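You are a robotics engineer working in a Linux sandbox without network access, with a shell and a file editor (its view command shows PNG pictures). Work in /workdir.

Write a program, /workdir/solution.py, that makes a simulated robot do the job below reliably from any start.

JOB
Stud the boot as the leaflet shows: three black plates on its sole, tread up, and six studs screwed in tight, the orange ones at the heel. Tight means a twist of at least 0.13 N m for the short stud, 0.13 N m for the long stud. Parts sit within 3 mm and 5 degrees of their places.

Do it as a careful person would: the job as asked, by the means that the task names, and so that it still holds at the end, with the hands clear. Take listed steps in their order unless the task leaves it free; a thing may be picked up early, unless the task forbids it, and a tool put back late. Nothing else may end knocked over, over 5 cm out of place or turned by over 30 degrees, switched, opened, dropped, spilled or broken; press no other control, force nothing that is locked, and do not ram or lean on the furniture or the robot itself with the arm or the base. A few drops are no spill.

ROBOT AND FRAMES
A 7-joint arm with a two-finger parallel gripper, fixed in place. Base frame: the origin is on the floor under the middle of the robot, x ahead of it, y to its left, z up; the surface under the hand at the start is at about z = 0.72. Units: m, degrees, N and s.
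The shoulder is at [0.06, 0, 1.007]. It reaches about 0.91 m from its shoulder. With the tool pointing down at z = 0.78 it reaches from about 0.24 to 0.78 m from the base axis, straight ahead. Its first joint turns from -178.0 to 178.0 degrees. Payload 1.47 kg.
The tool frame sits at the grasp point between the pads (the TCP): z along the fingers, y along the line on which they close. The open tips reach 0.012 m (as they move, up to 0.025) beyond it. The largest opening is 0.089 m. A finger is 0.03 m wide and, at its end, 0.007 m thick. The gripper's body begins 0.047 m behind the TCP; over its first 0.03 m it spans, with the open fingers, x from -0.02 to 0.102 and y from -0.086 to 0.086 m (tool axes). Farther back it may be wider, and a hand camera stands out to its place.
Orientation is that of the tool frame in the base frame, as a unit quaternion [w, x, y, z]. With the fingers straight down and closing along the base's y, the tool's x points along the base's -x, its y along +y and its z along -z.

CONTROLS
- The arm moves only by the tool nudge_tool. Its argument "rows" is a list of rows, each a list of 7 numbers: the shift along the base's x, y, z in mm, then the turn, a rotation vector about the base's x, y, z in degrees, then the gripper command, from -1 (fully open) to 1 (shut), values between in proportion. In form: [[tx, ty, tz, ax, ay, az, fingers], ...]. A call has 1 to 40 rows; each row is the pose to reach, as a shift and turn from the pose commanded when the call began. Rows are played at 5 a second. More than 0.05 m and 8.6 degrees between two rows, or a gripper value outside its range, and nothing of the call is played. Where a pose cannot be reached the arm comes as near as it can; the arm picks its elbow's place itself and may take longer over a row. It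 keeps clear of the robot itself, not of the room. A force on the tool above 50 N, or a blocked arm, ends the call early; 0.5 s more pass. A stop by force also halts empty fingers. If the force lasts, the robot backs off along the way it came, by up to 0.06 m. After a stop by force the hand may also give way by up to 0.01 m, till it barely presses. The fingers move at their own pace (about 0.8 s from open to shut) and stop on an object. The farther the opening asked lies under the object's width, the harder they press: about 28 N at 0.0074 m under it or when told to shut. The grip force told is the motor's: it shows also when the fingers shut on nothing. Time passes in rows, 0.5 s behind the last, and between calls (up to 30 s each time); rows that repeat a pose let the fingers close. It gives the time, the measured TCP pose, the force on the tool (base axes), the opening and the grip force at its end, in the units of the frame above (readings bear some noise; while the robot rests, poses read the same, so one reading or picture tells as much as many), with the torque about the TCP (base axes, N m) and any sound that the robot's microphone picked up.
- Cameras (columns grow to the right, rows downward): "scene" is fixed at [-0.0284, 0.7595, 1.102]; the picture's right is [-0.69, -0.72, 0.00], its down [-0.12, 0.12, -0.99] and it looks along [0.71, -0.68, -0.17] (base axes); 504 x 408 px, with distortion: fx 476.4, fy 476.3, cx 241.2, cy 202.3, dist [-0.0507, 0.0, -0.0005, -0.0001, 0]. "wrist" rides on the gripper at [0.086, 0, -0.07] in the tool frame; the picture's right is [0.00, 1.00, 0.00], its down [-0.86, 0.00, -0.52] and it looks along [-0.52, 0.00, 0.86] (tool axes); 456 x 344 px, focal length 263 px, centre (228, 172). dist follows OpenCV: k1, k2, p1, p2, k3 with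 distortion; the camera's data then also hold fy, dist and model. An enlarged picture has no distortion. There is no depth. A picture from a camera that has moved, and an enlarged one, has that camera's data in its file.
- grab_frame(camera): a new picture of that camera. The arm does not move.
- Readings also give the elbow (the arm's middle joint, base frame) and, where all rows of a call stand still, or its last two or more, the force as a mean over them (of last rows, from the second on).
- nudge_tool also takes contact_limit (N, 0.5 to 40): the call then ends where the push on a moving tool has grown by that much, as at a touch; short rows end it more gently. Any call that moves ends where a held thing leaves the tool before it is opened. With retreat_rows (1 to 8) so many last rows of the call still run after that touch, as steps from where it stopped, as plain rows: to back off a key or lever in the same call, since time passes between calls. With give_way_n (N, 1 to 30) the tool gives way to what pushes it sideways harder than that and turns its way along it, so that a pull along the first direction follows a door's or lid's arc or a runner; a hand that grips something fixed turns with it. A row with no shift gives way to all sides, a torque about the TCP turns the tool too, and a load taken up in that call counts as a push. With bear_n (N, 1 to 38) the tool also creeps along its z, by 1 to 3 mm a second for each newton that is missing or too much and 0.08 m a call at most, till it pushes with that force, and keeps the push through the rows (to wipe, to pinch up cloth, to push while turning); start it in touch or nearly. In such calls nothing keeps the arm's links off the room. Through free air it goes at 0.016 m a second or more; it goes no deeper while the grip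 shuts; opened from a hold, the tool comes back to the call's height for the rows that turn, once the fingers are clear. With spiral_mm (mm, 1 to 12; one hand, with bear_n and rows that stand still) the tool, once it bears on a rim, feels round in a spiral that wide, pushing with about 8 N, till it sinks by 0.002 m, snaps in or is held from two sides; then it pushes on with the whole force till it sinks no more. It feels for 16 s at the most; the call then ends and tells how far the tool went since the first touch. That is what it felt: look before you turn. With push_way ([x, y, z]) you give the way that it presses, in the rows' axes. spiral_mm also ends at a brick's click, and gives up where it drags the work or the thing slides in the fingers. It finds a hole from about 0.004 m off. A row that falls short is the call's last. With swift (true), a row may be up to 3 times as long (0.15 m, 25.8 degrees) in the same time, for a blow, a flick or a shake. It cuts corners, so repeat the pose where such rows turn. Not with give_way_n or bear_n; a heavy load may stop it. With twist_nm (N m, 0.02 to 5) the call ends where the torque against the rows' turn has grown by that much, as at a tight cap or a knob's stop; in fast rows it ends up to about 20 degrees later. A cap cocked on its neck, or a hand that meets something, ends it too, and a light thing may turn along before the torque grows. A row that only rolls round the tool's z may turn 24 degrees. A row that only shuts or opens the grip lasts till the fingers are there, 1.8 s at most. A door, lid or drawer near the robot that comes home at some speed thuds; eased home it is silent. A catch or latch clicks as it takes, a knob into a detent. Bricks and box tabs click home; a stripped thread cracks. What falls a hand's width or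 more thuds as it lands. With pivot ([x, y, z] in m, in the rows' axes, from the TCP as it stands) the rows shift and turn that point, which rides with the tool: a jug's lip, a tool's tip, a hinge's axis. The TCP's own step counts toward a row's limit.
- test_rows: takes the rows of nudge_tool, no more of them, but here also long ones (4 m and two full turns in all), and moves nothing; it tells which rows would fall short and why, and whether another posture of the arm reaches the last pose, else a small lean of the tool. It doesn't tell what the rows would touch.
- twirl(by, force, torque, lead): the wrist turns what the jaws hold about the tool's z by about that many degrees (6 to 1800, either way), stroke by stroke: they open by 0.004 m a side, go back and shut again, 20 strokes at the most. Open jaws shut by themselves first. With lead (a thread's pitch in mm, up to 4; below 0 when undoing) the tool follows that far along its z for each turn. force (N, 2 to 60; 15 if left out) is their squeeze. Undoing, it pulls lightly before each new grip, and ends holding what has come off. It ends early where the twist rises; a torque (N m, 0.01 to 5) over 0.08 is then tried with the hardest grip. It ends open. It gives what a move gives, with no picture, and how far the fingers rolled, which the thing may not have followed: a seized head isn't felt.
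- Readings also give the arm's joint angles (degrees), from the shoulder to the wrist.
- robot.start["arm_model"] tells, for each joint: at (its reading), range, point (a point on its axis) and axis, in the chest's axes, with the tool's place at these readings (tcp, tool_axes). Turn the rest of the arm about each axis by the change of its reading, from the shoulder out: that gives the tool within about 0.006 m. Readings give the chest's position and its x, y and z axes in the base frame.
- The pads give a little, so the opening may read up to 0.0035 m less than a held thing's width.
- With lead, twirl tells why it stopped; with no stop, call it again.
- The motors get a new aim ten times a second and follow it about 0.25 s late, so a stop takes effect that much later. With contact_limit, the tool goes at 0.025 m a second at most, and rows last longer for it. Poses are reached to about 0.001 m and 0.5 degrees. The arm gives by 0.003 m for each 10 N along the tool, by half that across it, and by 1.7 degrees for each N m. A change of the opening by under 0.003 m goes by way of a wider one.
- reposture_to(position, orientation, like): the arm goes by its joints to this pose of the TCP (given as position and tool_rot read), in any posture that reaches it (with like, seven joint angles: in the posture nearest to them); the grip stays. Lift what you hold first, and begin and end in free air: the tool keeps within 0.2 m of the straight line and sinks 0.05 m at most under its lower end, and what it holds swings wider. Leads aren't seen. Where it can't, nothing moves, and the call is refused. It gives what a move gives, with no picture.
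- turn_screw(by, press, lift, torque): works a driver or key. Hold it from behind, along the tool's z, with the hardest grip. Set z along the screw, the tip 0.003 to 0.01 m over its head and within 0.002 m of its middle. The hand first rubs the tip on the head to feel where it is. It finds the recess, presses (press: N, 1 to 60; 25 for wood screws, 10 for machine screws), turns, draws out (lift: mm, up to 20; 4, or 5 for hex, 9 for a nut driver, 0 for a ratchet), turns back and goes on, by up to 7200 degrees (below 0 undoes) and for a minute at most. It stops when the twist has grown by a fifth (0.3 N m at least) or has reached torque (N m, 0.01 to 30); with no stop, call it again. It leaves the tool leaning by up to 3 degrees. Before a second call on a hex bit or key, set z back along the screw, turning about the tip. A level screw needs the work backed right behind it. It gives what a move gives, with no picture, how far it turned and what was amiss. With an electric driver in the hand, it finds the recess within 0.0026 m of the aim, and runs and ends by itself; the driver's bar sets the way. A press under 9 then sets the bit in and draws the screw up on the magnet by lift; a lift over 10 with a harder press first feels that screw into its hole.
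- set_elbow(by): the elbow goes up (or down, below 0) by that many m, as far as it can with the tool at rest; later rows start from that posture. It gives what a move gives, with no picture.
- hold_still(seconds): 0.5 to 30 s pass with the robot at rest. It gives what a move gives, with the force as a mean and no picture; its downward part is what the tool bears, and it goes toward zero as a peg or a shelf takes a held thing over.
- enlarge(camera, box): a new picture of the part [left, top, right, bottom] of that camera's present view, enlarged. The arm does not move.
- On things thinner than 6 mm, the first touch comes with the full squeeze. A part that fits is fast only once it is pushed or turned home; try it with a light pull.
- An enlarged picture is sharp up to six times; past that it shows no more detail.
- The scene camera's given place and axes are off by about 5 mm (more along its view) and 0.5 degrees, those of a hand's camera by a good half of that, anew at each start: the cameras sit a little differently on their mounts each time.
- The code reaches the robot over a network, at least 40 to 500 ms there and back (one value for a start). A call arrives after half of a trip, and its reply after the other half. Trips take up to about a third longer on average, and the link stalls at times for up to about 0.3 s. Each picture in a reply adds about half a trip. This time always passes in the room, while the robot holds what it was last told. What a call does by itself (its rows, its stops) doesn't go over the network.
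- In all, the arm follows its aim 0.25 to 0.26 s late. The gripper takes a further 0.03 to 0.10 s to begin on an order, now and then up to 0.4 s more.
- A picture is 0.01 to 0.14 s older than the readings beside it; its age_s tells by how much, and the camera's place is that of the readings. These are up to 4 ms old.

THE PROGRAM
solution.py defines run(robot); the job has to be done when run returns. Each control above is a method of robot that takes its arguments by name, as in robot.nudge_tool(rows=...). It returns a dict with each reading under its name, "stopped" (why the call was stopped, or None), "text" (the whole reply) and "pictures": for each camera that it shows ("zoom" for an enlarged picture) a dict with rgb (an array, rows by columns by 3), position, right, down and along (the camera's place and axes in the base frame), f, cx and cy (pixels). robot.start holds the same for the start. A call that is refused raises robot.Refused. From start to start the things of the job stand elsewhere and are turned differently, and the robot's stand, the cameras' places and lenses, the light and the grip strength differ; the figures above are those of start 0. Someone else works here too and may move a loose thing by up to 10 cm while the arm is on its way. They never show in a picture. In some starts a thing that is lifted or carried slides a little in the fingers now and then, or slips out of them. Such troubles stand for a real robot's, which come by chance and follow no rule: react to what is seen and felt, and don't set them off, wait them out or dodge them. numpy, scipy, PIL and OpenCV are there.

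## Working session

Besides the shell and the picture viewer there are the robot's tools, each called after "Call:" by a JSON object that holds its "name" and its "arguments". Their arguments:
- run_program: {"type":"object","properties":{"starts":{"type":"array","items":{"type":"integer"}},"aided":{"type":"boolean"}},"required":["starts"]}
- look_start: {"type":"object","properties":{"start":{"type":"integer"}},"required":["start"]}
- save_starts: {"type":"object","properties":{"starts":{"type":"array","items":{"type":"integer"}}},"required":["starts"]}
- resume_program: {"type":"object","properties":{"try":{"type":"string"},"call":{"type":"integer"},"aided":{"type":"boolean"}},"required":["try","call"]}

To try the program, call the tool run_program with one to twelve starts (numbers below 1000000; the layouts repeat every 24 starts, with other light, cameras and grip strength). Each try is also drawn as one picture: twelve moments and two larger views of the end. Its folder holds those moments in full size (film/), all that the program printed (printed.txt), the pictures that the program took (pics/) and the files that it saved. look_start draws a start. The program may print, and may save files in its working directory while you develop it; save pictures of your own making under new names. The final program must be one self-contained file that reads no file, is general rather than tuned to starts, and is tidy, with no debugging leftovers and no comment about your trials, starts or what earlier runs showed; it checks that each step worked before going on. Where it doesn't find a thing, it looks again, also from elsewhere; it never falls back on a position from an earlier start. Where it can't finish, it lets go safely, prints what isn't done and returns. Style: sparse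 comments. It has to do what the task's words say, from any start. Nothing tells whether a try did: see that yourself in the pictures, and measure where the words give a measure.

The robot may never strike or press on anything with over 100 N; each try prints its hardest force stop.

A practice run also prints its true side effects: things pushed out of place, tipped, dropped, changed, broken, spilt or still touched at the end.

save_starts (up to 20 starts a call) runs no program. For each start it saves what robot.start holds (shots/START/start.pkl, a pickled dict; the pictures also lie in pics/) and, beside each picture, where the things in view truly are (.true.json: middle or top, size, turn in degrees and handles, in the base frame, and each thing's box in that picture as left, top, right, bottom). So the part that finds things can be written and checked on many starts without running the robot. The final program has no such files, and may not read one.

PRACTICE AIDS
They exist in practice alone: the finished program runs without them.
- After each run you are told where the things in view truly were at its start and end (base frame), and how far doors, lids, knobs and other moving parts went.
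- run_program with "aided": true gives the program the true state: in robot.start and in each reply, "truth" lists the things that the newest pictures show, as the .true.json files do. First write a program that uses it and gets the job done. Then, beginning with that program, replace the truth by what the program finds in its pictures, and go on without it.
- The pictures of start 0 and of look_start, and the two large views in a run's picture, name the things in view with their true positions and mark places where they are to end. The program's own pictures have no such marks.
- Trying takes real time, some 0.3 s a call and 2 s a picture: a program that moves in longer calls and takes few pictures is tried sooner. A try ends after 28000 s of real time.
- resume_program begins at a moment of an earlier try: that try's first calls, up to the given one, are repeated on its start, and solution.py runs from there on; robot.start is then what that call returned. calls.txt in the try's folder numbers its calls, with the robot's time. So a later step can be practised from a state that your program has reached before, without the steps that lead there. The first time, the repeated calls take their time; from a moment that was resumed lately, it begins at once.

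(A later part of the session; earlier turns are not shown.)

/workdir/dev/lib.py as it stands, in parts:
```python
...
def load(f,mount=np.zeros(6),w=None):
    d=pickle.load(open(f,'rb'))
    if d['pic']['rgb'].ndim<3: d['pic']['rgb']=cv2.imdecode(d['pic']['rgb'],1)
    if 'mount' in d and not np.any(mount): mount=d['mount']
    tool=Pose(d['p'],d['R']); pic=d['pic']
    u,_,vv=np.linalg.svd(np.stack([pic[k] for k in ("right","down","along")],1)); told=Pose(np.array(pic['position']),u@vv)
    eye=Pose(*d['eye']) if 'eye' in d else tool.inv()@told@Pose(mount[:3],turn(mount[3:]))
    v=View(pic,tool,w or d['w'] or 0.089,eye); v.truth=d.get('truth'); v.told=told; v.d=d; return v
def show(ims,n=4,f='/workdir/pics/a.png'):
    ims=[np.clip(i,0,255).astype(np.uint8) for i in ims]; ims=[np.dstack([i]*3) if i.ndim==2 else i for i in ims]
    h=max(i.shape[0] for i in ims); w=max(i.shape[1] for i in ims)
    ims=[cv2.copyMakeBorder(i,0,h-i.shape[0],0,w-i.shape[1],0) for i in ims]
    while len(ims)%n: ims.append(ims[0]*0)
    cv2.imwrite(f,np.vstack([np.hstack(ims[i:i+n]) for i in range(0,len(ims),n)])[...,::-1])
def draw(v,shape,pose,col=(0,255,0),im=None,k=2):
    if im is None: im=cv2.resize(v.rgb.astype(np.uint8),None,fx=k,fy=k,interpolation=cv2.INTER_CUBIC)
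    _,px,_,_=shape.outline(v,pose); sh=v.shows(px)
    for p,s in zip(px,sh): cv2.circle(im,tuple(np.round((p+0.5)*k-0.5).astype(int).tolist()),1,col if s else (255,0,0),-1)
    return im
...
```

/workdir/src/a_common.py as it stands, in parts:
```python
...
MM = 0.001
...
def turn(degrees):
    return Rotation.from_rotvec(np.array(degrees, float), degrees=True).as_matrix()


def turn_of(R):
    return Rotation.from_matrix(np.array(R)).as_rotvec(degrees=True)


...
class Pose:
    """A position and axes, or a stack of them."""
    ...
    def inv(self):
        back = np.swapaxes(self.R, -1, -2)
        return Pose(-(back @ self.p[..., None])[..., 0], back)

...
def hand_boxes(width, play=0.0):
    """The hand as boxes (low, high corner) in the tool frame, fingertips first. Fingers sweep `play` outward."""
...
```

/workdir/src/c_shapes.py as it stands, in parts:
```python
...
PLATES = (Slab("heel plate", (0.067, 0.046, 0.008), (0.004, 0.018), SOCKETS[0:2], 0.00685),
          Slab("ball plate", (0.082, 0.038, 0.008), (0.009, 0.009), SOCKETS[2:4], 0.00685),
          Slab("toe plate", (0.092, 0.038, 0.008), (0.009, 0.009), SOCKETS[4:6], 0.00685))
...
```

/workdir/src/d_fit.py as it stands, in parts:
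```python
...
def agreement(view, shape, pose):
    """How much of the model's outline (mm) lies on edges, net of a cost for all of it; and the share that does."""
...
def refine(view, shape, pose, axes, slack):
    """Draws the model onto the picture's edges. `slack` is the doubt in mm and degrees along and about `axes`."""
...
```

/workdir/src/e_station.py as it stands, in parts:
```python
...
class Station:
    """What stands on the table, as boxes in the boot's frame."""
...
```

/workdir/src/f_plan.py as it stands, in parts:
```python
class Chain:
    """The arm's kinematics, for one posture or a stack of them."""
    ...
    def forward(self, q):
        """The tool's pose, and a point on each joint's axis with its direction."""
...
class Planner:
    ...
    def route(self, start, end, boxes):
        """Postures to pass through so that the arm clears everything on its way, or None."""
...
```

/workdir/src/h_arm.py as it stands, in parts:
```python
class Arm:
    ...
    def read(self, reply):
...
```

View /workdir/runs/012_start0/film.png

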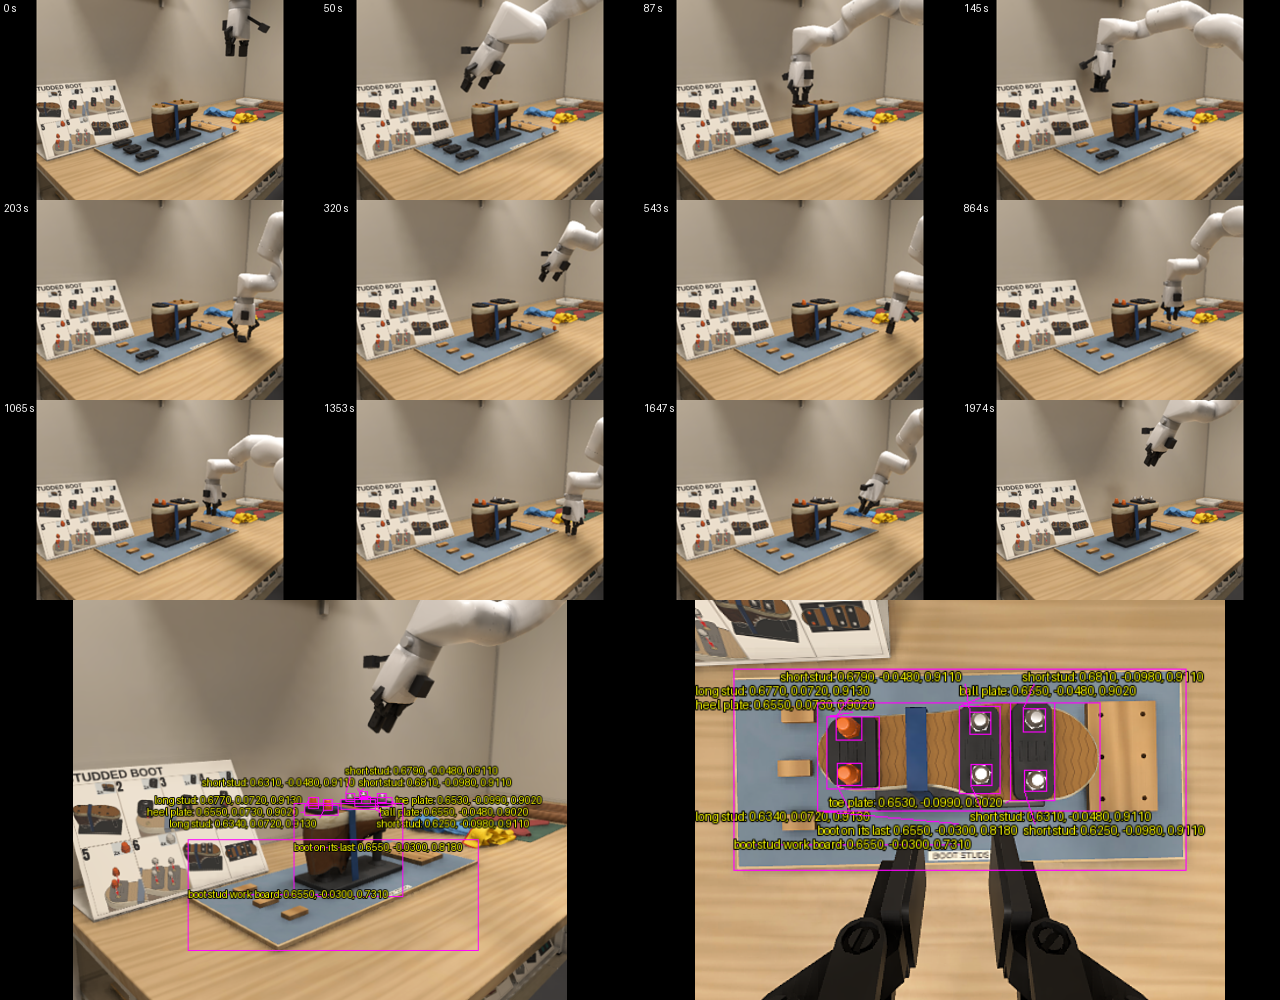

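```bash
cd /workdir && cat > dev/log.sh <<'E'
#!/bin/bash
sed -e "s/stopped: stopped in row \([0-9]*\): the force on the tool changed by as much as was asked; the commanded pose now lies on the row's line, as far along as the tool got/TOUCH row \1/" -e "s/{'by.*'position'/ pos/" -e "s/'ft_force.*'fingers rolled'/rolled/" -e 's/array(//g' -e 's/  */ /g' $1/printed.txt | cut -c1-170
E
chmod +x dev/log.sh; dev/log.sh runs/012_start0 | sed -n '231,330p' | grep -v -e settle -e 'at grasp' ; dev/log.sh runs/012_start0 | grep twirl | cut -c1-12,50-; echo; dev/log.sh runs/012_start8 | head -75 | grep -v settle
```

```text
[ 1284 #83] stopped: the twist at the wrist rose to the torque asked for [-0.5, 0.0, 0.0]
[ 1284 #83] twirl pos: [0.6795, -0.0481, 0.934], rolled: 11.0, 'strokes': 2}
[ 1284 #84] stud [-0. 0. 0.7] [62.47 0.69]
[ 1288 #85] stud [-0. -0. 0.6] [63.34 0.67]
[ 1288 #85] grasp short stud t90 [ 62.1 -308.1 19.5] cost 12.9 w20 play 4.5 slant 105 lean 15 [-24. 61. 0. 51. -15. 60. 63.]
[ 1296 #86] inspect [ 62.1 -308.1 19.5] ('short stud', 90, [ 62.3, -308.2, 19.5]), -98)
[ 1296 #86] grasp short stud t90 [ 62.3 -308.2 19.5] cost 11.8 w20 play 4.5 slant 105 lean 15 [-24. 62. 0. 50. -15. 60. 63.]
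[ 1312 #86] width 0.0197
[ 1315 #87] in hand [ 0.2 -0. 0. ] [-0. 0.3 -0.1] [62.35 0.73] 0.0197
[ 1315 #87] carry lay_down [-211.2 -324.3 30.2] 15 [-41. 22. 2. 121. -26. 33. 87.]
[ 1321 #88] in hand [0. 0. 0.] [ 0. 0.3 -0.2] [61.03 0.72] 0.0197
[ 1321 #88] carry lay_down [-211.2 -324.3 30.2] 14 [-41. 22. 2. 121. -26. 33. 87.]
[ 1334 #88] TOUCH row 5 [0.9, 0.3, -0.1]
[ 1339 #89] inspect [-210.4 -319.9 8.3] ('short stud', 90, [-210.5, -319.8, 8.5]), 53)
[ 1339 #89] grasp short stud t90 [-210.5 -319.8 8.5] cost 8.3 w20 play 4.5 slant 95 lean 5 [-42. 22. 1. 118. -8. 38. 69.]
[ 1345 #90] inspect [-210.5 -319.8 8.5] ('short stud', 90, [-210.5, -319.8, 8.5]), -26)
[ 1345 #90] grasp short stud t90 [-210.5 -319.8 8.5] cost 7.8 w20 play 4.5 slant 90 lean 0 [-43. 23. -0. 115. 0. 41. 62.]
[ 1363 #90] width 0.0197
[ 1366 #91] in hand [ 0.3 -0. 0. ] [-0. -0.1 0.1] [56.04 0.68] 0.0197
[ 1366 #91] carry stand_in_hole [ -58.1 -223.7 45.9] 74 [ -48. 57. -0. 79. 66. 90. -139.]
[ 1376 #92] in hand [-0.1 -0. 0. ] [-0. 0. 0.1] [69.07 0.77] 0.0197
[ 1376 #92] carry stand_in_hole [ -58.1 -223.7 45.9] 74 [ -48. 57. -0. 79. 66. 90. -139.]
[ 1389 #92] lowered [ 0.2 0.3 -0.6] [-0.1, 0.1, 0.2]
[ 1394 #93] inspect [ -48.6 -207.5 30.3] ('short stud', 0, [ -49.7, -208.9, 28. ]), 58)
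[ 1394 #93] grasp short stud t0 [ -49.7 -208.9 28. ] cost 2.5 w17 play 4.5 slant 0 lean 0 [-25. 34. -0. 95. 0. 51. -53.]
[ 1404 #94] inspect [ -49.7 -208.9 28. ] ('short stud', 0, [ -49.6, -209.4, 28. ]), -1)
[ 1404 #94] grasp short stud t0 [ -49.6 -209.4 28. ] cost 1.3 w17 play 4.5 slant 0 lean 0 [-25. 34. -0. 95. 0. 51. -54.]
[ 1420 #94] width 0.0168
[ 1424 #95] in hand [-0.3 0. 0. ] [ 0. 0. -0.2] [48.52 0.71] 0.0168
[ 1424 #95] carry screw [-30.4 -68.5 218.9] 0 [-10. 20. 0. 91. -0. 69. -1.]
[ 1432 #96] in hand [ 0. -0. 0.] [ 0. 0. -0.1] [54.27 0.76] 0.0168
[ 1432 #96] carry screw [-30.4 -68.6 219. ] 0 [-10. 20. 0. 91. -0. 69. -1.]
[ 1445 #96] TOUCH row 5 [-0.1, -0.4, 0.2]
[ 1445 #96] touch [-0.1 0.1 -0. ] [-0.1, -0.4, 0.2]
[ 1494 #96] twirl pos: [0.6244, -0.0984, 0.9368], rolled: 900.0, 'strokes': 6}
[ 1494 #97] stud [-0. -0.1 2.8] [67.32 0.72]
[ 1562 #97] twirl pos: [0.625, -0.0982, 0.9336], rolled: 900.0, 'strokes': 7}
[ 1562 #98] stud [-0. 0. 0.5] [57. 0.66]
[ 1574 #98] stopped: the twist at the wrist rose to the torque asked for [0.2, 0.7, 0.8]
[ 1574 #98] twirl pos: [0.6252, -0.0984, 0.9336], rolled: 2.0, 'strokes': 2}
[ 1574 #99] stud [-0. -0. 0.6] [63.35 0.7 ]
[ 1578 #100] stud [-0. -0. 0.7] [64.36 0.68]
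[ 1583 #102] inspect [ 85.2 208.4 19. ] None
[ 1583 #103] inspect [ 87.2 238.4 19. ] None
[ 1583 #104] inspect [ 71.2 -57.6 19. ] None
[ 1583 #105] inspect [ 63.2 -121.6 19. ] None
[ 1583 #106] inspect [ 65.2 118.4 19. ] None
[ 1583 #107] inspect [ -50.8 -275.6 19. ] None
[ 1583 #108] inspect [ 73.2 -211.6 19. ] None
[ 1583 #109] inspect [ 73.2 -275.6 19. ] None
[ 1583 #110] inspect [ 11.2 -275.6 19. ] None
[ 1583 #111] inspect [ 83.2 260.4 19. ] None
[ 1583 #112] inspect [ 69.2 -21.6 19. ] None
[ 1583 #113] inspect [ 91.2 -189.6 19. ] None
[ 1610 #115] inspect [-124.9 -265.1 19. ] ('short stud', 90, [-118.4, -273.2, 19.5]), -103)
[ 1610 #115] grasp short stud t90 [-118.4 -273.2 19.5] cost 9.2 w20 play 4.5 slant 85 lean 5 [ -31. 25. 0. 113. -4. 38. -147.]
[ 1620 #115] posture off [-44. -9. -1. 131. -68. -10. -38.] [-45.1 -8.8 -0.2 129.3 -75.8 -10. -30.5]
[ 1624 #116] inspect [-118.4 -273.2 19.5] ('short stud', 90, [-118. , -273. , 19.5]), -88)
[ 1624 #116] grasp short stud t90 [-118. -273. 19.5] cost 7.7 w20 play 4.5 slant 85 lean 5 [ -31. 25. 0. 113. -4. 38. -148.]
[ 1640 #116] width 0.0196
[ 1643 #117] in hand [ 0.3 -0. 0. ] [-0. 0.4 -0.1] [62.75 0.71] 0.0196
[ 1643 #117] carry stand_in_hole [ -57.8 -223.2 45.9] 74 [ -48. 57. -0. 79. 66. 90. -139.]
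[ 1650 #118] in hand [-0.1 0. -0. ] [-0. -0.3 -0.1] [68.34 0.75] 0.0196
[ 1650 #118] carry stand_in_hole [ -57.8 -223.2 45.9] 74 [ -48. 57. -0. 79. 66. 90. -139.]
[ 1663 #118] TOUCH row 6 [0.2, 0.0, -0.1]
[ 1663 #118] lowered [ 0.4 -0.4 0.1] [0.2, 0.0, -0.1]
[ 1668 #119] inspect [ -49. -209. 29.8] ('short stud', 0, [ -49.3, -209.1, 28. ]), 1)
[ 1668 #119] grasp short stud t0 [ -49.3 -209.1 28. ] cost 2.6 w17 play 4.5 slant 0 lean 0 [-25. 34. -0. 95. 0. 51. 4.]
[ 1679 #120] inspect [ -49.3 -209.1 28. ] ('short stud', 0, [ -49.7, -209.7, 28. ]), 0)
[ 1679 #120] grasp short stud t0 [ -49.7 -209.7 28. ] cost 1.3 w17 play 4.5 slant 0 lean 0 [-25. 34. -0. 95. 0. 51. 5.]
[ 1695 #120] width 0.0172
[ 1698 #121] in hand [ 0.2 -0. 0. ] [ 0. -0.1 -0.1] [55.12 0.77] 0.0167
[ 1698 #121] carry screw [ 25.5 -68.5 218.8] 0 [-9. 32. 0. 72. -0. 76. -1.]
[ 1707 #122] in hand [-1.2 -0. 2.7] [-0. 0.5 -0. ] [55.03 0.73] 0.0167
[ 1707 #122] carry stand_in_hole [ -49. -210.8 53.6] 0 [-25. 35. -0. 94. 0. 51. 5.]
[ 1713 #123] in hand [0. 0. 0.] [ 0. -0.1 -0. ] [55.58 0.74] 0.0167
[ 1713 #123] carry stand_in_hole [ -49. -210.8 53.6] 0 [-25. 35. -0. 94. 0. 51. 5.]
[ 1727 #123] lowered [-0.4 0.3 -0.9] [0.5, -0.4, 1.2]
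[ 1732 #124] inspect [ -50.6 -209.8 27.1] ('short stud', 0, [ -50.7, -210.4, 28. ]), -1)
[ 1732 #124] grasp short stud t0 [ -50.7 -210.4 28. ] cost 1.3 w17 play 4.5 slant 0 lean 0 [-25. 34. -0. 95. 0. 51. 5.]
[ 1739 #125] inspect [ -50.7 -210.4 28. ] ('short stud', 0, [ -50.5, -210.2, 28. ]), -1)
[ 1739 #125] grasp short stud t0 [ -50.5 -210.2 28. ] cost 1.3 w17 play 4.5 slant 0 lean 0 [-25. 34. -0. 95. 0. 51. 5.]
[ 1756 #125] width 0.0166
[ 428 #42] tolled: 900.0, 'strokes': 7}
[ 488 #43] tlled: 900.0, 'strokes': 7}
[ 500 #44] tolled: 11.0, 'strokes': 2}
[ 714 #57] tolled: 900.0, 'strokes': 7}
[ 773 #58] tlled: 900.0, 'strokes': 7}
[ 786 #59] tolled: 11.0, 'strokes': 2}
[ 959 #69] trolled: 900.0, 'strokes': 7}
[ 1010 #70] rolled: 900.0, 'strokes': 6}
[ 1030 #71]  rolled: 11.0, 'strokes': 2}
[ 1212 #81]  rolled: 900.0, 'strokes': 7}
[ 1271 #82] rolled: 900.0, 'strokes': 7}
[ 1284 #83] rolled: 11.0, 'strokes': 2}
[ 1494 #96]  rolled: 900.0, 'strokes': 6}
[ 1562 #97] rolled: 900.0, 'strokes': 7}
[ 1574 #98]  rolled: 2.0, 'strokes': 2}
[ 1895 #132] rolled: 900.0, 'strokes': 7}
[ 1954 #133], rolled: 900.0, 'strokes': 7}
[ 1966 #134], rolled: 2.0, 'strokes': 2}

[ 34 #10] calibration [ 2.05 -0.77 1.81 -0.16 0.11 0.14 0.58 -2.58 0.16 0.55] 0.33 0.14
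[ 34 #10] boot [0.6051 0.1203 0.7202] 0.05 8
[ 39 #10] posture off [ 42. -1. 0. 123. -25. 32. 44.] [ 33.3 -1.4 9.2 123. -24.6 32.5 43.7]
[ 40 #12] inspect [ 8.3 242.2 25. ] ('heel plate', 0, [ 5.3, 244.5, 25. ]), 93)
[ 40 #13] inspect [ 82.3 236.2 25. ] ('ball plate', 0, [ 85.4, 237.9, 25. ]), 90)
[ 40 #14] inspect [-71.7 244.2 25. ] ('toe plate', 0, [-74.8, 239.9, 25. ]), 88)
[ 40 #14] grasp heel plate t0 [ 5.3 244.5 25. ] cost 1.3 w46 play 4.5 slant 0 lean 0 [ 34. 47. -0. 73. 0. 60. -59.]
[ 51 #15] inspect [ 5.3 244.5 25. ] ('heel plate', 0, [ 5.1, 244.4, 25. ]), 93)
[ 51 #15] grasp heel plate t0 [ 5.1 244.4 25. ] cost 0.0 w46 play 4.5 slant 0 lean 0 [ 34. 47. 0. 74. -0. 59. -59.]
[ 59 #15] at grasp [ 0.1 -0.3 -0. ]
[ 61 #15] width 0.0459
[ 63 #16] in hand [-0.3 -0.1 -0.1] [-0.6 -0.5 0.1] [169.66 0.87] 0.0459
[ 63 #16] carry seat [ -0.3 101.8 201.6] 1 [22. 23. -0. 88. 0. 69. 22.]
[ 69 #17] in hand [-0. -0.1 3.1] [ 0.3 0.5 -0.2] [153.51 0.81] 0.0459
[ 69 #17] carry seat [ -0.1 101.9 204.7] 0 [22. 23. -0. 87. 0. 70. 22.]
[ 78 #17] TOUCH row 4 [1.8, 0.7, -0.5]
[ 78 #17] lowered [ 0.1 -0.2 7.1] [1.8, 0.7, -0.5]
[ 82 #17] TOUCH row 5 [-1.3, 0.3, -1.0]
[ 82 #17] lowered [ 0.8 -0.2 7.6] [-1.3, 0.3, -1.0]
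[ 87 #17] TOUCH row 8 [-0.1, 0.4, -0.6]
[ 87 #17] lowered [0.6 0.7 1.2] [-0.1, 0.4, -0.6]
[ 91 #18] seated? heel plate [-0.1 0.2 0.1] [-0.2 -0.3 -0.1] [202.57 0.84]
[ 91 #18] grasp ball plate t0 [ 85.4 237.9 25. ] cost 2.0 w38 play 4.5 slant 5 lean 5 [ 28. 66. -0. 40. 5. 72. -63.]
[ 98 #19] inspect [ 85.4 237.9 25. ] ('ball plate', 0, [ 85. , 237.5, 25. ]), 90)
[ 98 #19] grasp ball plate t0 [ 85. 237.5 25. ] cost 0.6 w38 play 4.5 slant 5 lean 5 [ 28. 64. -0. 43. 5. 71. -64.]
[ 105 #19] at grasp [ 0.1 -0.2 -0.1]
[ 106 #19] width 0.0382
[ 109 #20] in hand [-0.6 -0. 0. ] [-0.2 -0.1 0. ] [182.13 0.88] 0.0382
[ 109 #20] carry seat [ -1.8 -18.2 203.5] 5 [ 11. 12. 0. 103. -1. 59. 11.]
[ 115 #21] in hand [-0.1 0. 0. ] [-0.2 0.3 -0.1] [181.12 0.88] 0.0382
[ 115 #21] carry seat [ -1.6 -18.2 203.5] 5 [ 11. 12. 0. 103. -1. 60. 11.]
[ 125 #21] TOUCH row 3 [-0.6, -0.4, -0.4]
[ 125 #21] lowered [ 0.5 -1. 7.8] [-0.6, -0.4, -0.4]
[ 128 #21] TOUCH row 4 [-0.8, -0.8, -0.1]
[ 128 #21] lowered [ 1.6 -0.4 8.1] [-0.8, -0.8, -0.1]
[ 132 #21] TOUCH row 4 [-0.9, -0.6, 0.2]
[ 132 #21] lowered [ 0.2 -0.3 7.2] [-0.9, -0.6, 0.2]
[ 136 #21] TOUCH row 5 [-0.7, -0.4, -0.2]
[ 136 #21] lowered [-0.1 -1.3 7.6] [-0.7, -0.4, -0.2]
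[ 140 #21] TOUCH row 4 [-1.6, -0.3, -0.2]
[ 140 #21] lowered [ 0. -2.4 8. ] [-1.6, -0.3, -0.2]
Trying again: the ball plate does not go over its sockets
[ 143 #21] carry lay_down [-210. 161.4 26.9] 5 [ 41. 14. 0. 132. -6. 37. 136.]
[ 149 #22] in hand [-0.6 0.1 6.1] [ 0.5 -3.2 0.3] [214.07 0.89] 0.0382
[ 149 #22] carry lay_down [-209.9 163. 32.9] 8 [ 42. 14. 0. 130. -9. 42. 139.]
[ 161 #22] TOUCH row 5 [0.1, -0.4, -0.8]
[ 165 #23] inspect [-209.8 160.2 4. ] ('ball plate', 0, [-210. , 159.8, 4. ]), 90)
[ 165 #23] grasp ball plate t0 [-210. 159.8 4. ] cost 0.3 w38 play 4.5 slant 5 lean 5 [ 41. 13. 1. 132. -6. 39. 136.]
[ 170 #24] inspect [-210. 159.8 4. ] ('ball plate', 0, [-210.1, 160. , 4. ]), 90)
[ 170 #24] grasp ball plate t0 [-210.1 160. 4. ] cost 0.3 w38 play 4.5 slant 5 lean 5 [ 41. 13. 1. 132. -6. 39. 136.]
[ 180 #24] at grasp [0.2 0.2 0.6]
[ 182 #24] width 0.0381
[ 184 #25] in hand [-0. 0.1 0. ] [-0. -0. -0.1] [190.06 0.91] 0.0381
[ 184 #25] carry seat [ -2.4 -18. 204.1] 5 [ 11. 12. 0. 103. -1. 59. 12.]
[ 191 #26] in hand [-0.1 -0. 0. ] [-0.1 0.1 0. ] [182.29 0.88] 0.0381
[ 191 #26] carry seat [ -2.3 -18.1 204.1] 5 [ 11. 12. 0. 103. -1. 59. 11.]
[ 202 #26] TOUCH row 8 [-0.1, 0.2, 0.3]
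[ 202 #26] lowered [-0.4 0.1 0.3] [-0.1, 0.2, 0.3]
[ 206 #27] seated? ball plate [-0.6 0.1 -0.5] [ 0. -0.1 -0.1] [221.77 0.87]
[ 206 #27] grasp toe plate t0 [-74.8 239.9 25. ] cost 1.2 w38 play 4.5 slant 0 lean 0 [ 37. 33. 0. 97. -0. 50. -51.]
[ 213 #28] inspect [-74.8 239.9 25. ] ('toe plate', 0, [-75. , 239.7, 25. ]), 88)
[ 213 #28] grasp toe plate t0 [-75. 239.7 25. ] cost 0.0 w38 play 4.5 slant 0 lean 0 [ 37. 33. -0. 97. 0. 50. -51.]
[ 219 #28] at grasp [ 1. -0.8 0.2]
[ 221 #28] width 0.0379
[ 224 #29] in hand [-0.7 0. 0.1] [-0.2 -0.2 -0. ] [189.05 0.89] 0.0379
[ 224 #29] carry seat [ -2.8 -68.6 202.8] 0 [ 5. 14. -0. 100. 0. 66. 5.]
Trying again: the toe plate slipped out
```

```bash
cd /workdir && dev/log.sh runs/012_start18 | grep -v -e settle -e 'at grasp' | head -150
```

```text
[ 35 #10] calibration [-0.61 -2.06 0.65 0.29 0.12 -0.2 4.11 1.1 -0.37 0.47] 0.41 0.39
[ 35 #10] boot [0.605 0.2202 0.7196] -0.03 8
[ 42 #12] inspect [ 7.9 240. 25. ] ('heel plate', 0, [ 5. , 244.5, 25. ]), 93)
[ 42 #13] inspect [ 79.9 236. 25. ] ('ball plate', 0, [ 85. , 237.8, 25. ]), 90)
[ 42 #14] inspect [-72.1 244. 25. ] ('toe plate', 0, [-75. , 239.8, 25. ]), 88)
[ 42 #14] grasp heel plate t0 [ 5. 244.5 25. ] cost 1.6 w46 play 4.5 slant 5 lean 5 [ 39. 62. -0. 48. 5. 68. -56.]
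[ 52 #15] inspect [ 5. 244.5 25. ] ('heel plate', 0, [ 4.9, 244.3, 25. ]), 93)
[ 52 #15] grasp heel plate t0 [ 4.9 244.3 25. ] cost 0.3 w46 play 4.5 slant 5 lean 5 [ 39. 61. -0. 49. 4. 67. -56.]
[ 61 #15] width 0.0463
[ 64 #16] in hand [ 0.4 -0.2 -0. ] [-0.1 -0.3 0.1] [166.6 0.84] 0.0463
[ 64 #16] carry seat [ -2.2 102. 202.3] 5 [32. 29. 0. 80. -3. 67. 33.]
[ 70 #17] in hand [-0. -0.1 -0. ] [0. 0.3 0. ] [150.43 0.79] 0.0463
[ 70 #17] carry seat [ -2. 102. 202.3] 5 [32. 29. 0. 80. -3. 67. 32.]
[ 76 #17] lowered [-0.1 0. 0.3] [-0.4, 0.4, 1.2]
[ 80 #18] seated? heel plate [ 0.2 -0.1 0.3] [-0. -0.6 0.3] [204.22 0.84]
[ 80 #18] grasp ball plate t0 [ 85. 237.8 25. ] cost 4.4 w82 play 4.5 slant 25 lean 25 [ 40. 69. 1. 43. -21. 51. 51.]
[ 88 #19] inspect [ 85. 237.8 25. ] ('ball plate', 1, [ 84.4, 238.1, 24.9]), 90)
[ 88 #19] grasp ball plate t1 [ 84.4 238.1 24.9] cost 3.5 w82 play 4.5 slant 25 lean 26 [ 40. 67. 1. 46. -23. 49. 53.]
[ 96 #19] width 0.082
[ 98 #20] in hand [ 0.5 -0. 0.2] [-0. 0.8 -0.2] [250.94 0.91] 0.082
[ 98 #20] carry seat [ -0.3 -13.9 198.6] 24 [ 29. 32. -0. 75. -21. 86. 123.]
[ 104 #21] in hand [-0.2 -0. 0.1] [-0. -0.8 -0.1] [233.04 0.86] 0.082
[ 104 #21] carry seat [ -0.3 -13.8 198.7] 25 [ 30. 33. -0. 74. -22. 86. 124.]
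[ 112 #21] TOUCH row 8 [0.4, 0.9, 0.1]
[ 112 #21] lowered [-0. -0. 0.4] [0.4, 0.9, 0.1]
[ 115 #22] seated? ball plate [-0.2 0.2 -0.7] [ 0.5 -0.2 -0. ] [281.68 0.93]
[ 115 #22] grasp toe plate t0 [-75. 239.8 25. ] cost 1.1 w38 play 4.5 slant 5 lean 5 [ 46. 46. 0. 74. -4. 63. 140.]
[ 122 #23] inspect [-75. 239.8 25. ] ('toe plate', 0, [-75.2, 240.4, 25. ]), 88)
[ 122 #23] grasp toe plate t0 [-75.2 240.4 25. ] cost 0.0 w38 play 4.5 slant 0 lean 0 [ 44. 43. 0. 81. 0. 56. 136.]
[ 135 #23] width 0.0382
[ 138 #24] in hand [-0.1 0. 0. ] [-0.2 0.2 0.3] [183.62 0.88] 0.0382
[ 138 #24] carry seat [ -2.1 -68.6 202.1] 0 [16. 18. -0. 94. 0. 68. 15.]
[ 144 #25] in hand [ 0. -0. -0.] [-0.2 0.1 -0. ] [166.61 0.83] 0.0382
[ 144 #25] carry seat [ -2.1 -68.7 202.1] 1 [15. 18. -0. 94. 1. 68. 15.]
[ 150 #25] TOUCH row 3 [-0.2, -0.6, 0.4]
[ 150 #25] lowered [0.2 0. 7.3] [-0.2, -0.6, 0.4]
[ 154 #25] TOUCH row 4 [0.3, 0.1, 0.7]
[ 154 #25] lowered [1.1 0.8 8.2] [0.3, 0.1, 0.7]
[ 158 #25] TOUCH row 4 [-0.2, 0.2, 0.0]
[ 158 #25] lowered [-0.3 0.8 7.5] [-0.2, 0.2, 0.0]
[ 162 #25] TOUCH row 5 [-0.3, -0.4, -0.3]
[ 162 #25] lowered [-0.4 0.3 7.5] [-0.3, -0.4, -0.3]
[ 166 #25] TOUCH row 4 [-0.5, 1.0, 0.8]
[ 166 #25] lowered [-0.1 -0.2 6.5] [-0.5, 1.0, 0.8]
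Trying again: the toe plate does not go over its sockets
[ 168 #25] carry lay_down [-209.5 80.2 25.6] 0 [ 42. 14. -0. 133. 0. 33. 12.]
[ 173 #26] in hand [0. 0. 0.1] [-0. -0.1 -0.1] [180.98 0.87] 0.0382
[ 173 #26] carry lay_down [-209.6 80.2 25.6] 0 [ 42. 14. -0. 133. 0. 33. 12.]
[ 188 #27] inspect [-209.4 80. 4.4] ('toe plate', 0, [-209.6, 80.2, 4. ]), 30)
[ 188 #27] grasp toe plate t0 [-209.6 80.2 4. ] cost 0.2 w38 play 4.5 slant 0 lean 0 [ 42. 13. -0. 133. 0. 35. 12.]
[ 192 #28] inspect [-209.6 80.2 4. ] ('toe plate', 0, [-209.5, 80.1, 4. ]), 30)
[ 192 #28] grasp toe plate t0 [-209.5 80.1 4. ] cost 0.2 w38 play 4.5 slant 0 lean 0 [ 42. 13. -0. 133. 0. 34. 12.]
[ 200 #28] width 0.0377
[ 203 #29] in hand [-0.4 -0. 0. ] [ 0. -0.5 -0. ] [184.33 0.88] 0.0377
[ 203 #29] carry seat [ -2.7 -68.5 202.9] 0 [16. 18. 0. 95. -0. 67. 16.]
[ 208 #30] in hand [-0. -0. -0.] [-0.1 0.2 -0. ] [175.52 0.85] 0.0377
[ 208 #30] carry seat [ -2.6 -68.6 202.9] 0 [16. 18. 0. 95. -0. 67. 16.]
[ 214 #30] TOUCH row 5 [-0.5, -0.1, 0.7]
[ 214 #30] lowered [-0. 0.1 6.3] [-0.5, -0.1, 0.7]
[ 218 #30] TOUCH row 4 [-0.8, -1.1, 0.4]
[ 218 #30] lowered [ 0.6 -0.2 7.6] [-0.8, -1.1, 0.4]
[ 222 #30] TOUCH row 4 [0.5, -0.3, -0.1]
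[ 222 #30] lowered [0.1 0.6 7.6] [0.5, -0.3, -0.1]
[ 226 #30] TOUCH row 4 [1.3, -0.1, -0.1]
[ 226 #30] lowered [-1.1 -0.2 7.1] [1.3, -0.1, -0.1]
[ 230 #30] TOUCH row 4 [-0.4, 0.6, 0.2]
[ 230 #30] lowered [-1. -1.5 8. ] [-0.4, 0.6, 0.2]
Trying again: the toe plate does not go over its sockets
[ 232 #30] carry lay_down [-209.9 160. 26.2] 0 [ 49. 22. 0. 120. -0. 37. 4.]
[ 237 #31] in hand [0. 0. 0.] [ 0.1 -0.1 0. ] [186.36 0.89] 0.0377
[ 237 #31] carry lay_down [-210. 159.9 26.2] 0 [ 49. 22. 0. 120. -0. 37. 4.]
[ 248 #32] inspect [-210. 160.4 4.1] ('toe plate', 0, [-210.2, 160.2, 4. ]), 45)
[ 248 #32] grasp toe plate t0 [-210.2 160.2 4. ] cost 0.0 w38 play 4.5 slant 0 lean 0 [ 49. 21. -0. 120. 0. 39. 4.]
[ 252 #33] inspect [-210.2 160.2 4. ] ('toe plate', 0, [-210. , 160.3, 4. ]), 45)
[ 252 #33] grasp toe plate t0 [-210. 160.3 4. ] cost 0.0 w38 play 4.5 slant 0 lean 0 [ 49. 21. -0. 120. 0. 39. 4.]
[ 263 #33] width 0.0382
[ 266 #34] in hand [-0.3 -0. 0. ] [ 0.1 -0.4 0.1] [186.29 0.88] 0.0382
[ 266 #34] carry seat [ -2.5 -68.5 203.3] 0 [16. 18. 0. 95. -0. 67. 16.]
[ 272 #35] in hand [-0. -0. -0.] [-0.1 0.1 -0. ] [174.88 0.84] 0.0382
[ 272 #35] carry seat [ -2.5 -68.6 203.3] 0 [16. 18. 0. 95. -0. 67. 16.]
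[ 277 #35] TOUCH row 4 [0.2, 0.2, 0.6]
[ 277 #35] lowered [-0. -0. 7.3] [0.2, 0.2, 0.6]
[ 281 #35] TOUCH row 4 [-0.2, -0.2, -0.1]
[ 281 #35] lowered [ 0.9 -0.3 7.7] [-0.2, -0.2, -0.1]
[ 284 #35] TOUCH row 4 [0.0, 0.4, 0.1]
[ 284 #35] lowered [-0.4 1.6 8.2] [0.0, 0.4, 0.1]
[ 288 #35] TOUCH row 4 [0.4, 0.3, -1.1]
[ 288 #35] lowered [-0.6 -0.3 7.3] [0.4, 0.3, -1.1]
[ 292 #35] TOUCH row 3 [-0.1, 0.5, -0.3]
[ 292 #35] lowered [ 0.1 -0.5 7.4] [-0.1, 0.5, -0.3]
Trying again: the toe plate does not go over its sockets
[ 294 #35] carry lay_down [-209.9 79.9 26.6] 0 [ 42. 14. 0. 133. -0. 33. 57.]
[ 297 #35] posture off [ 42. -4. 0. 133. -0. 33. 57.] [ 30.3 -4. 11.6 133. 0.9 32.9 56.3]
[ 299 #36] in hand [0. 0. 0.] [ 0. -0.1 0. ] [188.38 0.89] 0.0382
[ 299 #36] carry lay_down [-209.9 79.9 26.6] 0 [ 42. 14. 0. 133. -1. 33. 57.]
[ 306 #36] TOUCH row 5 [-0.5, 0.1, 0.2]
[ 310 #37] inspect [-209.8 80. 4.1] ('toe plate', 0, [-209.8, 79.8, 3.9]), 165)
[ 310 #37] grasp toe plate t0 [-209.8 79.8 3.9] cost 0.2 w38 play 4.5 slant 0 lean 0 [ 42. 13. 0. 133. -0. 34. 57.]
[ 315 #38] inspect [-209.8 79.8 3.9] ('toe plate', 0, [-209.8, 79.8, 4. ]), 165)
[ 315 #38] grasp toe plate t0 [-209.8 79.8 4. ] cost 0.2 w38 play 4.5 slant 0 lean 0 [ 42. 13. 0. 133. -0. 34. 57.]
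[ 326 #38] width 0.0381
[ 329 #39] in hand [-0.1 -0. 0.1] [ 0.2 -0.2 -0.1] [188.66 0.89] 0.0381
[ 329 #39] carry seat [ -2.3 -68.5 202.6] 0 [16. 18. 0. 95. -0. 67. 16.]
[ 336 #40] in hand [ 0.1 -0. 0. ] [ 0. 0.1 -0. ] [172.29 0.84] 0.0381
[ 336 #40] carry seat [ -2.3 -68.5 202.6] 0 [16. 18. 0. 94. -0. 67. 16.]
[ 347 #40] lowered [-0.3 -0.4 0.2] [-1.0, -0.1, 2.8]
[ 351 #41] seated? toe plate [-0.3 -0.2 -0.3] [ 1.7 -0.2 0. ] [211.83 0.83]
[ 358 #42] block [-0.2 -0. -0.1] (406.8285822172273, 0.8604210629604586)
[ 363 #44] inspect [ 77.8 -181.3 19. ] ('long stud', 0, [ 77.4, -180.9, 24.8]), 36)
[ 363 #45] inspect [ 11.8 -181.3 19. ] ('short stud', 90, [ 10.7, -173.5, 19.5]), 14)
[ 363 #46] inspect [ -52.2 -377.3 19. ] ('long stud', 0, [ -52.9, -382.6, 13.9]), 47)
[ 363 #47] inspect [-100.2 -215.3 19. ] ('short stud', 0, [ -98.6, -218.1, 22. ]), 11)
[ 363 #48] inspect [ 119.8 -323.3 19. ] ('short stud', 0, [ 126.5, -324. , 22. ]), 46)
[ 363 #49] inspect [ -2.2 -363.3 19. ] ('short stud', 0, [ -0.4, -366.3, 11. ]), 43)
[ 363 #49] grasp long stud t0 [ -52.9 -382.6 13.9] cost 2.4 w17 play 4.5 slant 0 lean 0 [-18. 22. -0. 117. 0. 41. -36.]
[ 381 #50] inspect [ -52.9 -382.6 13.9] ('long stud', 180, [ -53.3, -381. , 13.8]), -130)
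[ 381 #50] grasp long stud t180 [ -53.3 -381. 13.8] cost 12.0 w17 play 4.5 slant 165 lean 15 [-14. 32. 0. 100. -10. 61. -28.]
[ 388 #51] inspect [ -53.3 -381. 13.8] ('long stud', 180, [ -53.2, -380.7, 13.8]), -132)
[ 388 #51] grasp long stud t180 [ -53.2 -380.7 13.8] cost 11.5 w17 play 4.5 slant 160 lean 20 [-13. 36. 0. 93. -11. 68. -25.]
[ 399 #51] width 0.0166
[ 402 #52] in hand [-2. -0.1 2.5] [-0. -0.1 1. ] [52.8 0.72] 0.0166
[ 402 #52] carry lay_down [-206.8 -308. 32. ] 55 [ 12. 19. 1. 136. -51. 69. 156.]
[ 411 #53] in hand [-0.2 0. 0. ] [-0. 0.4 -0.2] [53.56 0.73] 0.0166
[ 411 #53] carry lay_down [-206.8 -308. 32.2] 55 [ 12. 19. 1. 136. -51. 69. 156.]
[ 428 #54] inspect [-210.3 -319.5 8. ] ('long stud', 103, [-205.4, -320.9, 8.5]), 67)
[ 428 #54] grasp long stud t0 [ 77.4 -180.9 24.8] cost 7.6 w20 play 4.5 slant -5 lean 5 [ 2. 41. -0. 85. 7. 55. 82.]
[ 437 #55] inspect [ 77.4 -180.9 24.8] ('long stud', 0, [ 77.3, -180.1, 24.8]), 36)
[ 437 #55] grasp long stud t0 [ 77.3 -180.1 24.8] cost 6.5 w20 play 4.5 slant -5 lean 5 [ 2. 41. -0. 85. 6. 55. 82.]
[ 451 #55] width 0.0197
[ 454 #56] in hand [ 0.2 -0. 0. ] [ 0. -0.2 0.7] [64.36 0.72] 0.0197
[ 454 #56] carry stand_in_hole [ -57.4 -202.8 50.3] 5 [ 0. 18. -1. 121. 5. 44. 41.]
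[ 462 #57] in hand [-0.1 -0.1 0. ] [-0. -0. -0.5] [66.9 0.73] 0.0197
[ 462 #57] carry stand_in_hole [ -57.4 -203. 50.3] 5 [ 0. 18. -1. 121. 5. 44. 41.]
[ 474 #57] lowered [ 0.6 0.4 -0.6] [-1.0, 0.1, -0.3]
[ 478 #58] inspect [ -49.5 -209.6 30.4] ('long stud', 0, [ -49.8, -210.2, 30.8]), 15)
[ 478 #58] grasp long stud t0 [ -49.8 -210.2 30.8] cost 2.0 w17 play 4.5 slant 0 lean 0 [ -0. 16. -1. 123. 0. 41. 14.]
[ 486 #59] inspect [ -49.8 -210.2 30.8] ('long stud', 0, [ -50.1, -210.4, 30.8]), 14)
[ 486 #59] grasp long stud t0 [ -50.1 -210.4 30.8] cost 1.3 w17 play 4.5 slant 0 lean 0 [ -0. 16. -1. 123. 0. 41. 15.]
[ 501 #59] width 0.0168
[ 504 #60] in hand [-1.3 0. 1.9] [-0.1 -0.6 -1.4] [62.28 0.79] 0.0168
[ 504 #60] carry stand_in_hole [ -49. -210.4 52.9] 1 [ 0. 17. -0. 123. -0. 39. 15.]
[ 508 #61] in hand [-0.1 0. 0. ] [-0. -0.1 0.2] [60.1 0.77] 0.0168
[ 508 #61] carry stand_in_hole [ -49. -210.4 52.9] 1 [ 0. 17. -0. 123. -0. 39. 15.]
[ 515 #61] TOUCH row 5 [-0.7, 0.6, 0.6]
[ 515 #61] lowered [0.1 0. 4.3] [-0.7, 0.6, 0.6]
[ 519 #61] TOUCH row 5 [0.5, 0.4, 0.3]
[ 519 #61] lowered [ 0.3 -0.2 4.4] [0.5, 0.4, 0.3]
[ 523 #61] TOUCH row 4 [-0.1, -0.5, -1.0]
[ 523 #61] lowered [-0.7 0.9 3.8] [-0.1, -0.5, -1.0]
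[ 528 #61] lowered [-1.1 -0.3 -0.9] [0.8, 0.0, -0.2]
```

```bash
cd /workdir && dev/log.sh runs/012_start18 | grep -v -e settle -e 'at grasp' | sed -n 151,200p; echo; dev/log.sh runs/012_start8 | sed -n 75,110p | grep -v settle; grep -n -i -B2 -A12 "reposture" runs/012_start18/calls.txt | tail -30 | cut -c1-250; ls runs/012_start18 | grep -v pkl
```

```text
[ 532 #62] inspect [ -51.3 -210.4 30.1] ('long stud', 0, [ -49.4, -210.5, 30.8]), 15)
[ 532 #62] grasp long stud t0 [ -49.4 -210.5 30.8] cost 1.3 w17 play 4.5 slant 0 lean 0 [ -0. 17. -0. 123. 0. 41. 14.]
[ 539 #63] inspect [ -49.4 -210.5 30.8] ('long stud', 0, [ -49.7, -210.4, 30.8]), 14)
[ 539 #63] grasp long stud t0 [ -49.7 -210.4 30.8] cost 1.3 w17 play 4.5 slant 0 lean 0 [ -0. 16. -1. 123. 0. 41. 15.]
[ 554 #63] width 0.0171
[ 557 #64] in hand [ 0.3 -0. -0. ] [-0. -0.1 -1.3] [52.61 0.72] 0.0171
[ 557 #64] carry screw [-21.9 102.1 218.6] 0 [32. 29. 0. 77. -0. 74. 3.]
[ 563 #65] in hand [-1.7 0. 1.8] [-0.1 -0.5 -0.2] [61.65 0.76] 0.0171
[ 563 #65] carry stand_in_hole [ -49. -210.1 52.5] 1 [ 0. 17. -0. 123. 0. 39. -0.]
[ 573 #66] in hand [-0.1 0. 0. ] [-0. -0.2 0.3] [60.69 0.75] 0.0171
[ 573 #66] carry stand_in_hole [ -49. -210.1 52.5] 1 [ 0. 17. -0. 123. 0. 39. -0.]
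[ 583 #66] TOUCH row 4 [-0.3, 0.1, 0.5]
[ 583 #66] lowered [0.5 0.5 4.7] [-0.3, 0.1, 0.5]
[ 587 #66] TOUCH row 5 [0.4, 0.2, -0.2]
[ 587 #66] lowered [ 1.1 -0.6 4.7] [0.4, 0.2, -0.2]
[ 592 #66] lowered [-0.8 0.8 -0.3] [-0.7, 0.3, 0.0]
[ 596 #67] inspect [ -51. -209.2 30.7] ('long stud', 0, [ -49.3, -209.4, 30.8]), 30)
[ 596 #67] grasp long stud t0 [ -49.3 -209.4 30.8] cost 1.3 w17 play 4.5 slant 0 lean 0 [ -0. 17. -0. 123. 0. 41. -0.]
[ 603 #68] inspect [ -49.3 -209.4 30.8] ('long stud', 0, [ -49. , -209.5, 30.8]), 30)
[ 603 #68] grasp long stud t0 [ -49. -209.5 30.8] cost 1.3 w17 play 4.5 slant 0 lean 0 [ -0. 17. -0. 123. 0. 41. -1.]
[ 618 #68] width 0.0165
[ 620 #69] in hand [-0.2 -0. -0. ] [ 0. -0.3 -0.9] [47.46 0.71] 0.0165
[ 620 #69] carry screw [-21.4 102.4 219.4] 0 [32. 29. 0. 77. -0. 74. 3.]
[ 628 #70] in hand [-0. 0. -0.] [-0. -0.1 1.4] [45.36 0.69] 0.0165
[ 628 #70] carry screw [-21.3 102.4 219.4] 0 [32. 29. 0. 77. -0. 74. 3.]
[ 640 #70] TOUCH row 5 [-0.1, 0.8, 0.1]
[ 640 #70] touch [-0.1 -0. -0.3] [-0.1, 0.8, 0.1]
[ 697 #70] twirl pos: [0.5833, 0.3228, 0.9372], rolled: 900.0, 'strokes': 7}
[ 697 #71] stud [0. 0. 3.2] [74.5 0.76]
[ 756 #71] twirl pos: [0.5835, 0.323, 0.9339], rolled: 900.0, 'strokes': 7}
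[ 756 #72] stud [ 0. -0. 1.1] [71.47 0.73]
[ 768 #72] stopped: the twist at the wrist rose to the torque asked for [-1.0, 0.2, -1.3]
[ 768 #72] twirl pos: [0.5836, 0.323, 0.9338], rolled: 2.0, 'strokes': 2}
[ 768 #73] stud [ 0. -0.1 0.9] [71.44 0.74]
[ 772 #74] stud [ 0.1 -0.2 0.7] [75.77 0.75]
[ 772 #74] grasp long stud t103 [-205.4 -320.9 8.5] cost 11.0 w20 play 4.5 slant 90 lean 13 [ -29. 22. -2. 121. -159. -41. -114.]
[ 782 #75] inspect [-205.4 -320.9 8.5] ('long stud', 103, [-205. , -320.7, 8.5]), 67)
[ 782 #75] grasp long stud t103 [-205. -320.7 8.5] cost 9.6 w20 play 4.5 slant 90 lean 13 [ -29. 22. -2. 121. -159. -41. -114.]
[ 796 #75] width 0.0199
[ 798 #76] in hand [ 0.2 -0. 0.1] [-0. 0.6 -0.3] [55.86 0.67] 0.0199
[ 798 #76] carry stand_in_hole [ -41.9 -224.4 46. ] 74 [ -21. 68. -0. 58. 43. 116. -145.]
Trying again: it found no way there; nothing moved
[ 798 #76] carry stand_in_hole [ -41.9 -224.4 46. ] 74 [ -21. 68. -0. 58. 43. 116. -145.]
Trying again: it found no way there; nothing moved
[ 798 #76] carry stand_in_hole [ -41.9 -224.4 46. ] 74 [ -21. 68. -0. 58. 43. 116. -145.]
Trying again: it found no way there; nothing moved
[ 798 #76] carry stand_in_hole [ -41.9 -224.4 46. ] 74 [ -21. 68. -0. 58. 43. 116. -145.]
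Trying again: it found no way there; nothing moved
[ 798 #76] carry stand_in_hole [ -41.9 -224.4 46. ] 74 [ -21. 68. -0. 58. 43. 116. -145.]
Trying again: it found no way there; nothing moved

Trying again: the toe plate slipped out
[ 232 #31] inspect [91.3 13.8 25. ] None
[ 238 #31] posture off [ 25. -26. 0. 132. 76. -11. -62.] [ 24.4 -26.8 0.5 133.2 70. -10.3 -56. ]
[ 248 #34] inspect [ -83.4 -205.2 25. ] None
[ 255 #34] posture off [-29. -35. -0. 142. -73. -8. 58.] [-30.1 -35.9 1.1 143.4 -65.1 -8.6 51.1]
[ 266 #37] inspect [ 8.3 -182.2 25. ] None
[ 266 #38] inspect [ 72.3 -38.2 25. ] None
[ 266 #39] inspect [ 24.3 -138.2 25. ] None
[ 274 #39] posture off [ 42. -1. 0. 123. -25. 32. 44.] [ 14.1 -1.6 28. 123.2 -23.6 32.2 42.9]
[ 279 #42] inspect [ 13.8 159.3 25. ] None
[ 285 #43] inspect [ -25. -125. 190.] None
[ 285 #44] inspect [-25. -75. 190.] ('toe plate', 0, [ -2.6, -61.4, 189. ]), -1)
[ 285 #44] grasp toe plate t0 [ -2.6 -61.4 189. ] cost 1.1 w38 play 4.5 slant 0 lean 0 [ 6. 14. 0. 97. -0. 69. 8.]
[ 291 #45] inspect [ -2.6 -61.4 189. ] None
[ 296 #47] inspect [91.6 17.4 25. ] None
[ 302 #47] posture off [ 25. -26. 0. 132. 76. -11. -62.] [ 26.2 -27. -1.2 133.9 67.6 -11.3 -54.5]
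[ 312 #50] inspect [ -85.7 -206.5 25. ] None
[ 318 #50] posture off [-29. -35. -0. 142. -73. -8. 58.] [-30.2 -35.8 1. 143.2 -66.8 -9.1 52.4]
[ 330 #53] inspect [ 8.3 -179.4 25. ] None
[ 330 #54] inspect [ 72.3 -35.4 25. ] None
[ 330 #55] inspect [ 42.3 -299.4 25. ] None
[ 337 #55] posture off [ 42. -1. 0. 123. -25. 32. 44.] [ 13.6 -1.7 28.5 123.5 -23.6 31.7 43.1]
[ 342 #58] inspect [ 13.3 159.2 25. ] None
[ 348 #59] inspect [ -25. -125. 190.] None
[ 348 #60] inspect [-25. -75. 190.] ('toe plate', 1, [ -2. , -61.3, 189. ]), -1)
[ 348 #60] grasp toe plate t1 [ -2. -61.3 189. ] cost 1.1 w38 play 4.5 slant 0 lean 1 [ 6. 14. 0. 97. -1. 69. 8.]
[ 354 #61] inspect [ -2. -61.3 189. ] None
[ 359 #63] inspect [90.9 14.5 25. ] None
[ 375 #66] inspect [ -83.9 -206.5 25. ] None
[ 393 #69] inspect [ 8.8 -183. 25. ] None
[ 397 #69] posture off [ 42. -1. 0. 123. -25. 32. 44.] [ 14.8 -1.5 27.5 123. -23.5 32.5 43.1]
[ 401 #72] inspect [ 14.4 157.7 25. ] None
[ 407 #73] inspect [ -25. -125. 190.] None
[ 407 #74] inspect [-25. -75. 190.] ('toe plate', 1, [ -2. , -61.3, 189. ]), -1)
[ 407 #74] grasp toe plate t1 [ -2. -61.3 189. ] cost 1.1 w38 play 4.5 slant 0 lean 1 [ 6. 14. 0. 97. -1. 69. 8.]
[ 413 #75] inspect [ -2. -61.3 189. ] None
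438:438 626.3 s reposture_to
439-439 628.1 s nudge_tool
440-440 628.2 s enlarge
441-441 631.4 s nudge_tool
442-442 632.8 s nudge_tool
443-443 633.8 s nudge_tool
444-444 634.8 s nudge_tool
445-445 635.9 s nudge_tool
446-446 636.9 s nudge_tool
447-447 637.9 s nudge_tool
448-448 639.5 s nudge_tool
449-449 697.1 s twirl
450-450 697.2 s enlarge
--
457-457 771.8 s enlarge
458-458 774.4 s nudge_tool
459:459 779.1 s reposture_to
460:460 781.4 s reposture_to
461-461 782.4 s nudge_tool
462-462 782.5 s enlarge
463-463 786.4 s nudge_tool
464-464 787.8 s nudge_tool
465-465 788.8 s nudge_tool
466-466 789.9 s nudge_tool
467-467 790.9 s nudge_tool
468-468 791.9 s nudge_tool
469-469 793.0 s nudge_tool
470-470 794.2 s nudge_tool
471-471 795.9 s nudge_tool
472-472 796.9 s nudge_tool
calls.txt
film
film.png
pics
printed.txt
solution.py
```

```bash
cd /workdir && python3 - <<'E'
exec(open('dev/lib.py').read())
boot=Pose(np.array([0.6051,0.1203,0.7202]),np.eye(3)); st=Station(boot)
ims=[]
for n in (44,45):
    v=load(f'runs/012_start8/v{n:03d}.pkl')
    pose=boot@Pose(np.array([-2.6,-61.4,185])*MM,turn(-1*Z))
    p2=refine(v,PLATES[2],pose,np.eye(3),[2,2,2,3,3,3])
    print(agreement(v,PLATES[2],pose),agreement(v,PLATES[2],p2),(boot.inv()@p2).p*1e3,turn_of(p2.R))
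    ims+= [cv2.resize(v.rgb,None,fx=1.4,fy=1.4),cv2.resize(draw(v,PLATES[2],p2),None,fx=.7,fy=.7)]
show(ims,2)
st0=pickle.load(open('shots/18/start.pkl','rb')); ch=Chain(st0)
boot=Pose(np.array([0.605,0.2202,0.7196]),np.eye(3)); pl=Planner(ch,Station(boot))
a=np.array([-29,22,-2,121,-159,-41,-114.]); b=np.array([-21,68,0,58,43,116,-145.])
print(pl.route(a,b,hand_boxes(0.02))); print(ch.limits)
q=np.linspace(a,b,9); print(ch.forward(q)[0].p)
E
```

```text
(192.7333097383292, 0.7010857303228617) (270.4653804316492, 0.8624410418747239) [ -1.9437 -62.8085 182.2432] [-7.798  -1.5066 -1.1904]
(35.02836254003607, 0.3871975703332354) (67.89239630036268, 0.4689299287352459) [ -2.1375 -61.7962 185.2428] [-2.3735  0.0263 -1.5916]
[array([ -25. ,   10. ,   -1. ,   89.5,  -58. ,   37.5, -129.5]), array([ -21.,   68.,    0.,   58.,   43.,  116., -145.])]
[[-175.  175.]
 [-116.  118.]
 [-175.  175.]
 [  -3.  181.]
 [-175.  175.]
 [ -95.  178.]
 [-175.  175.]]
[[ 0.3952 -0.1117  0.7989]
 [ 0.5512 -0.1482  0.7964]
 [ 0.6519 -0.2311  0.8136]
 [ 0.6765 -0.3202  0.817 ]
 [ 0.6406 -0.3669  0.7894]
 [ 0.5837 -0.3398  0.7424]
 [ 0.5454 -0.2426  0.7099]
 [ 0.5424 -0.1136  0.7262]
 [ 0.5631 -0.0066  0.8017]]
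```

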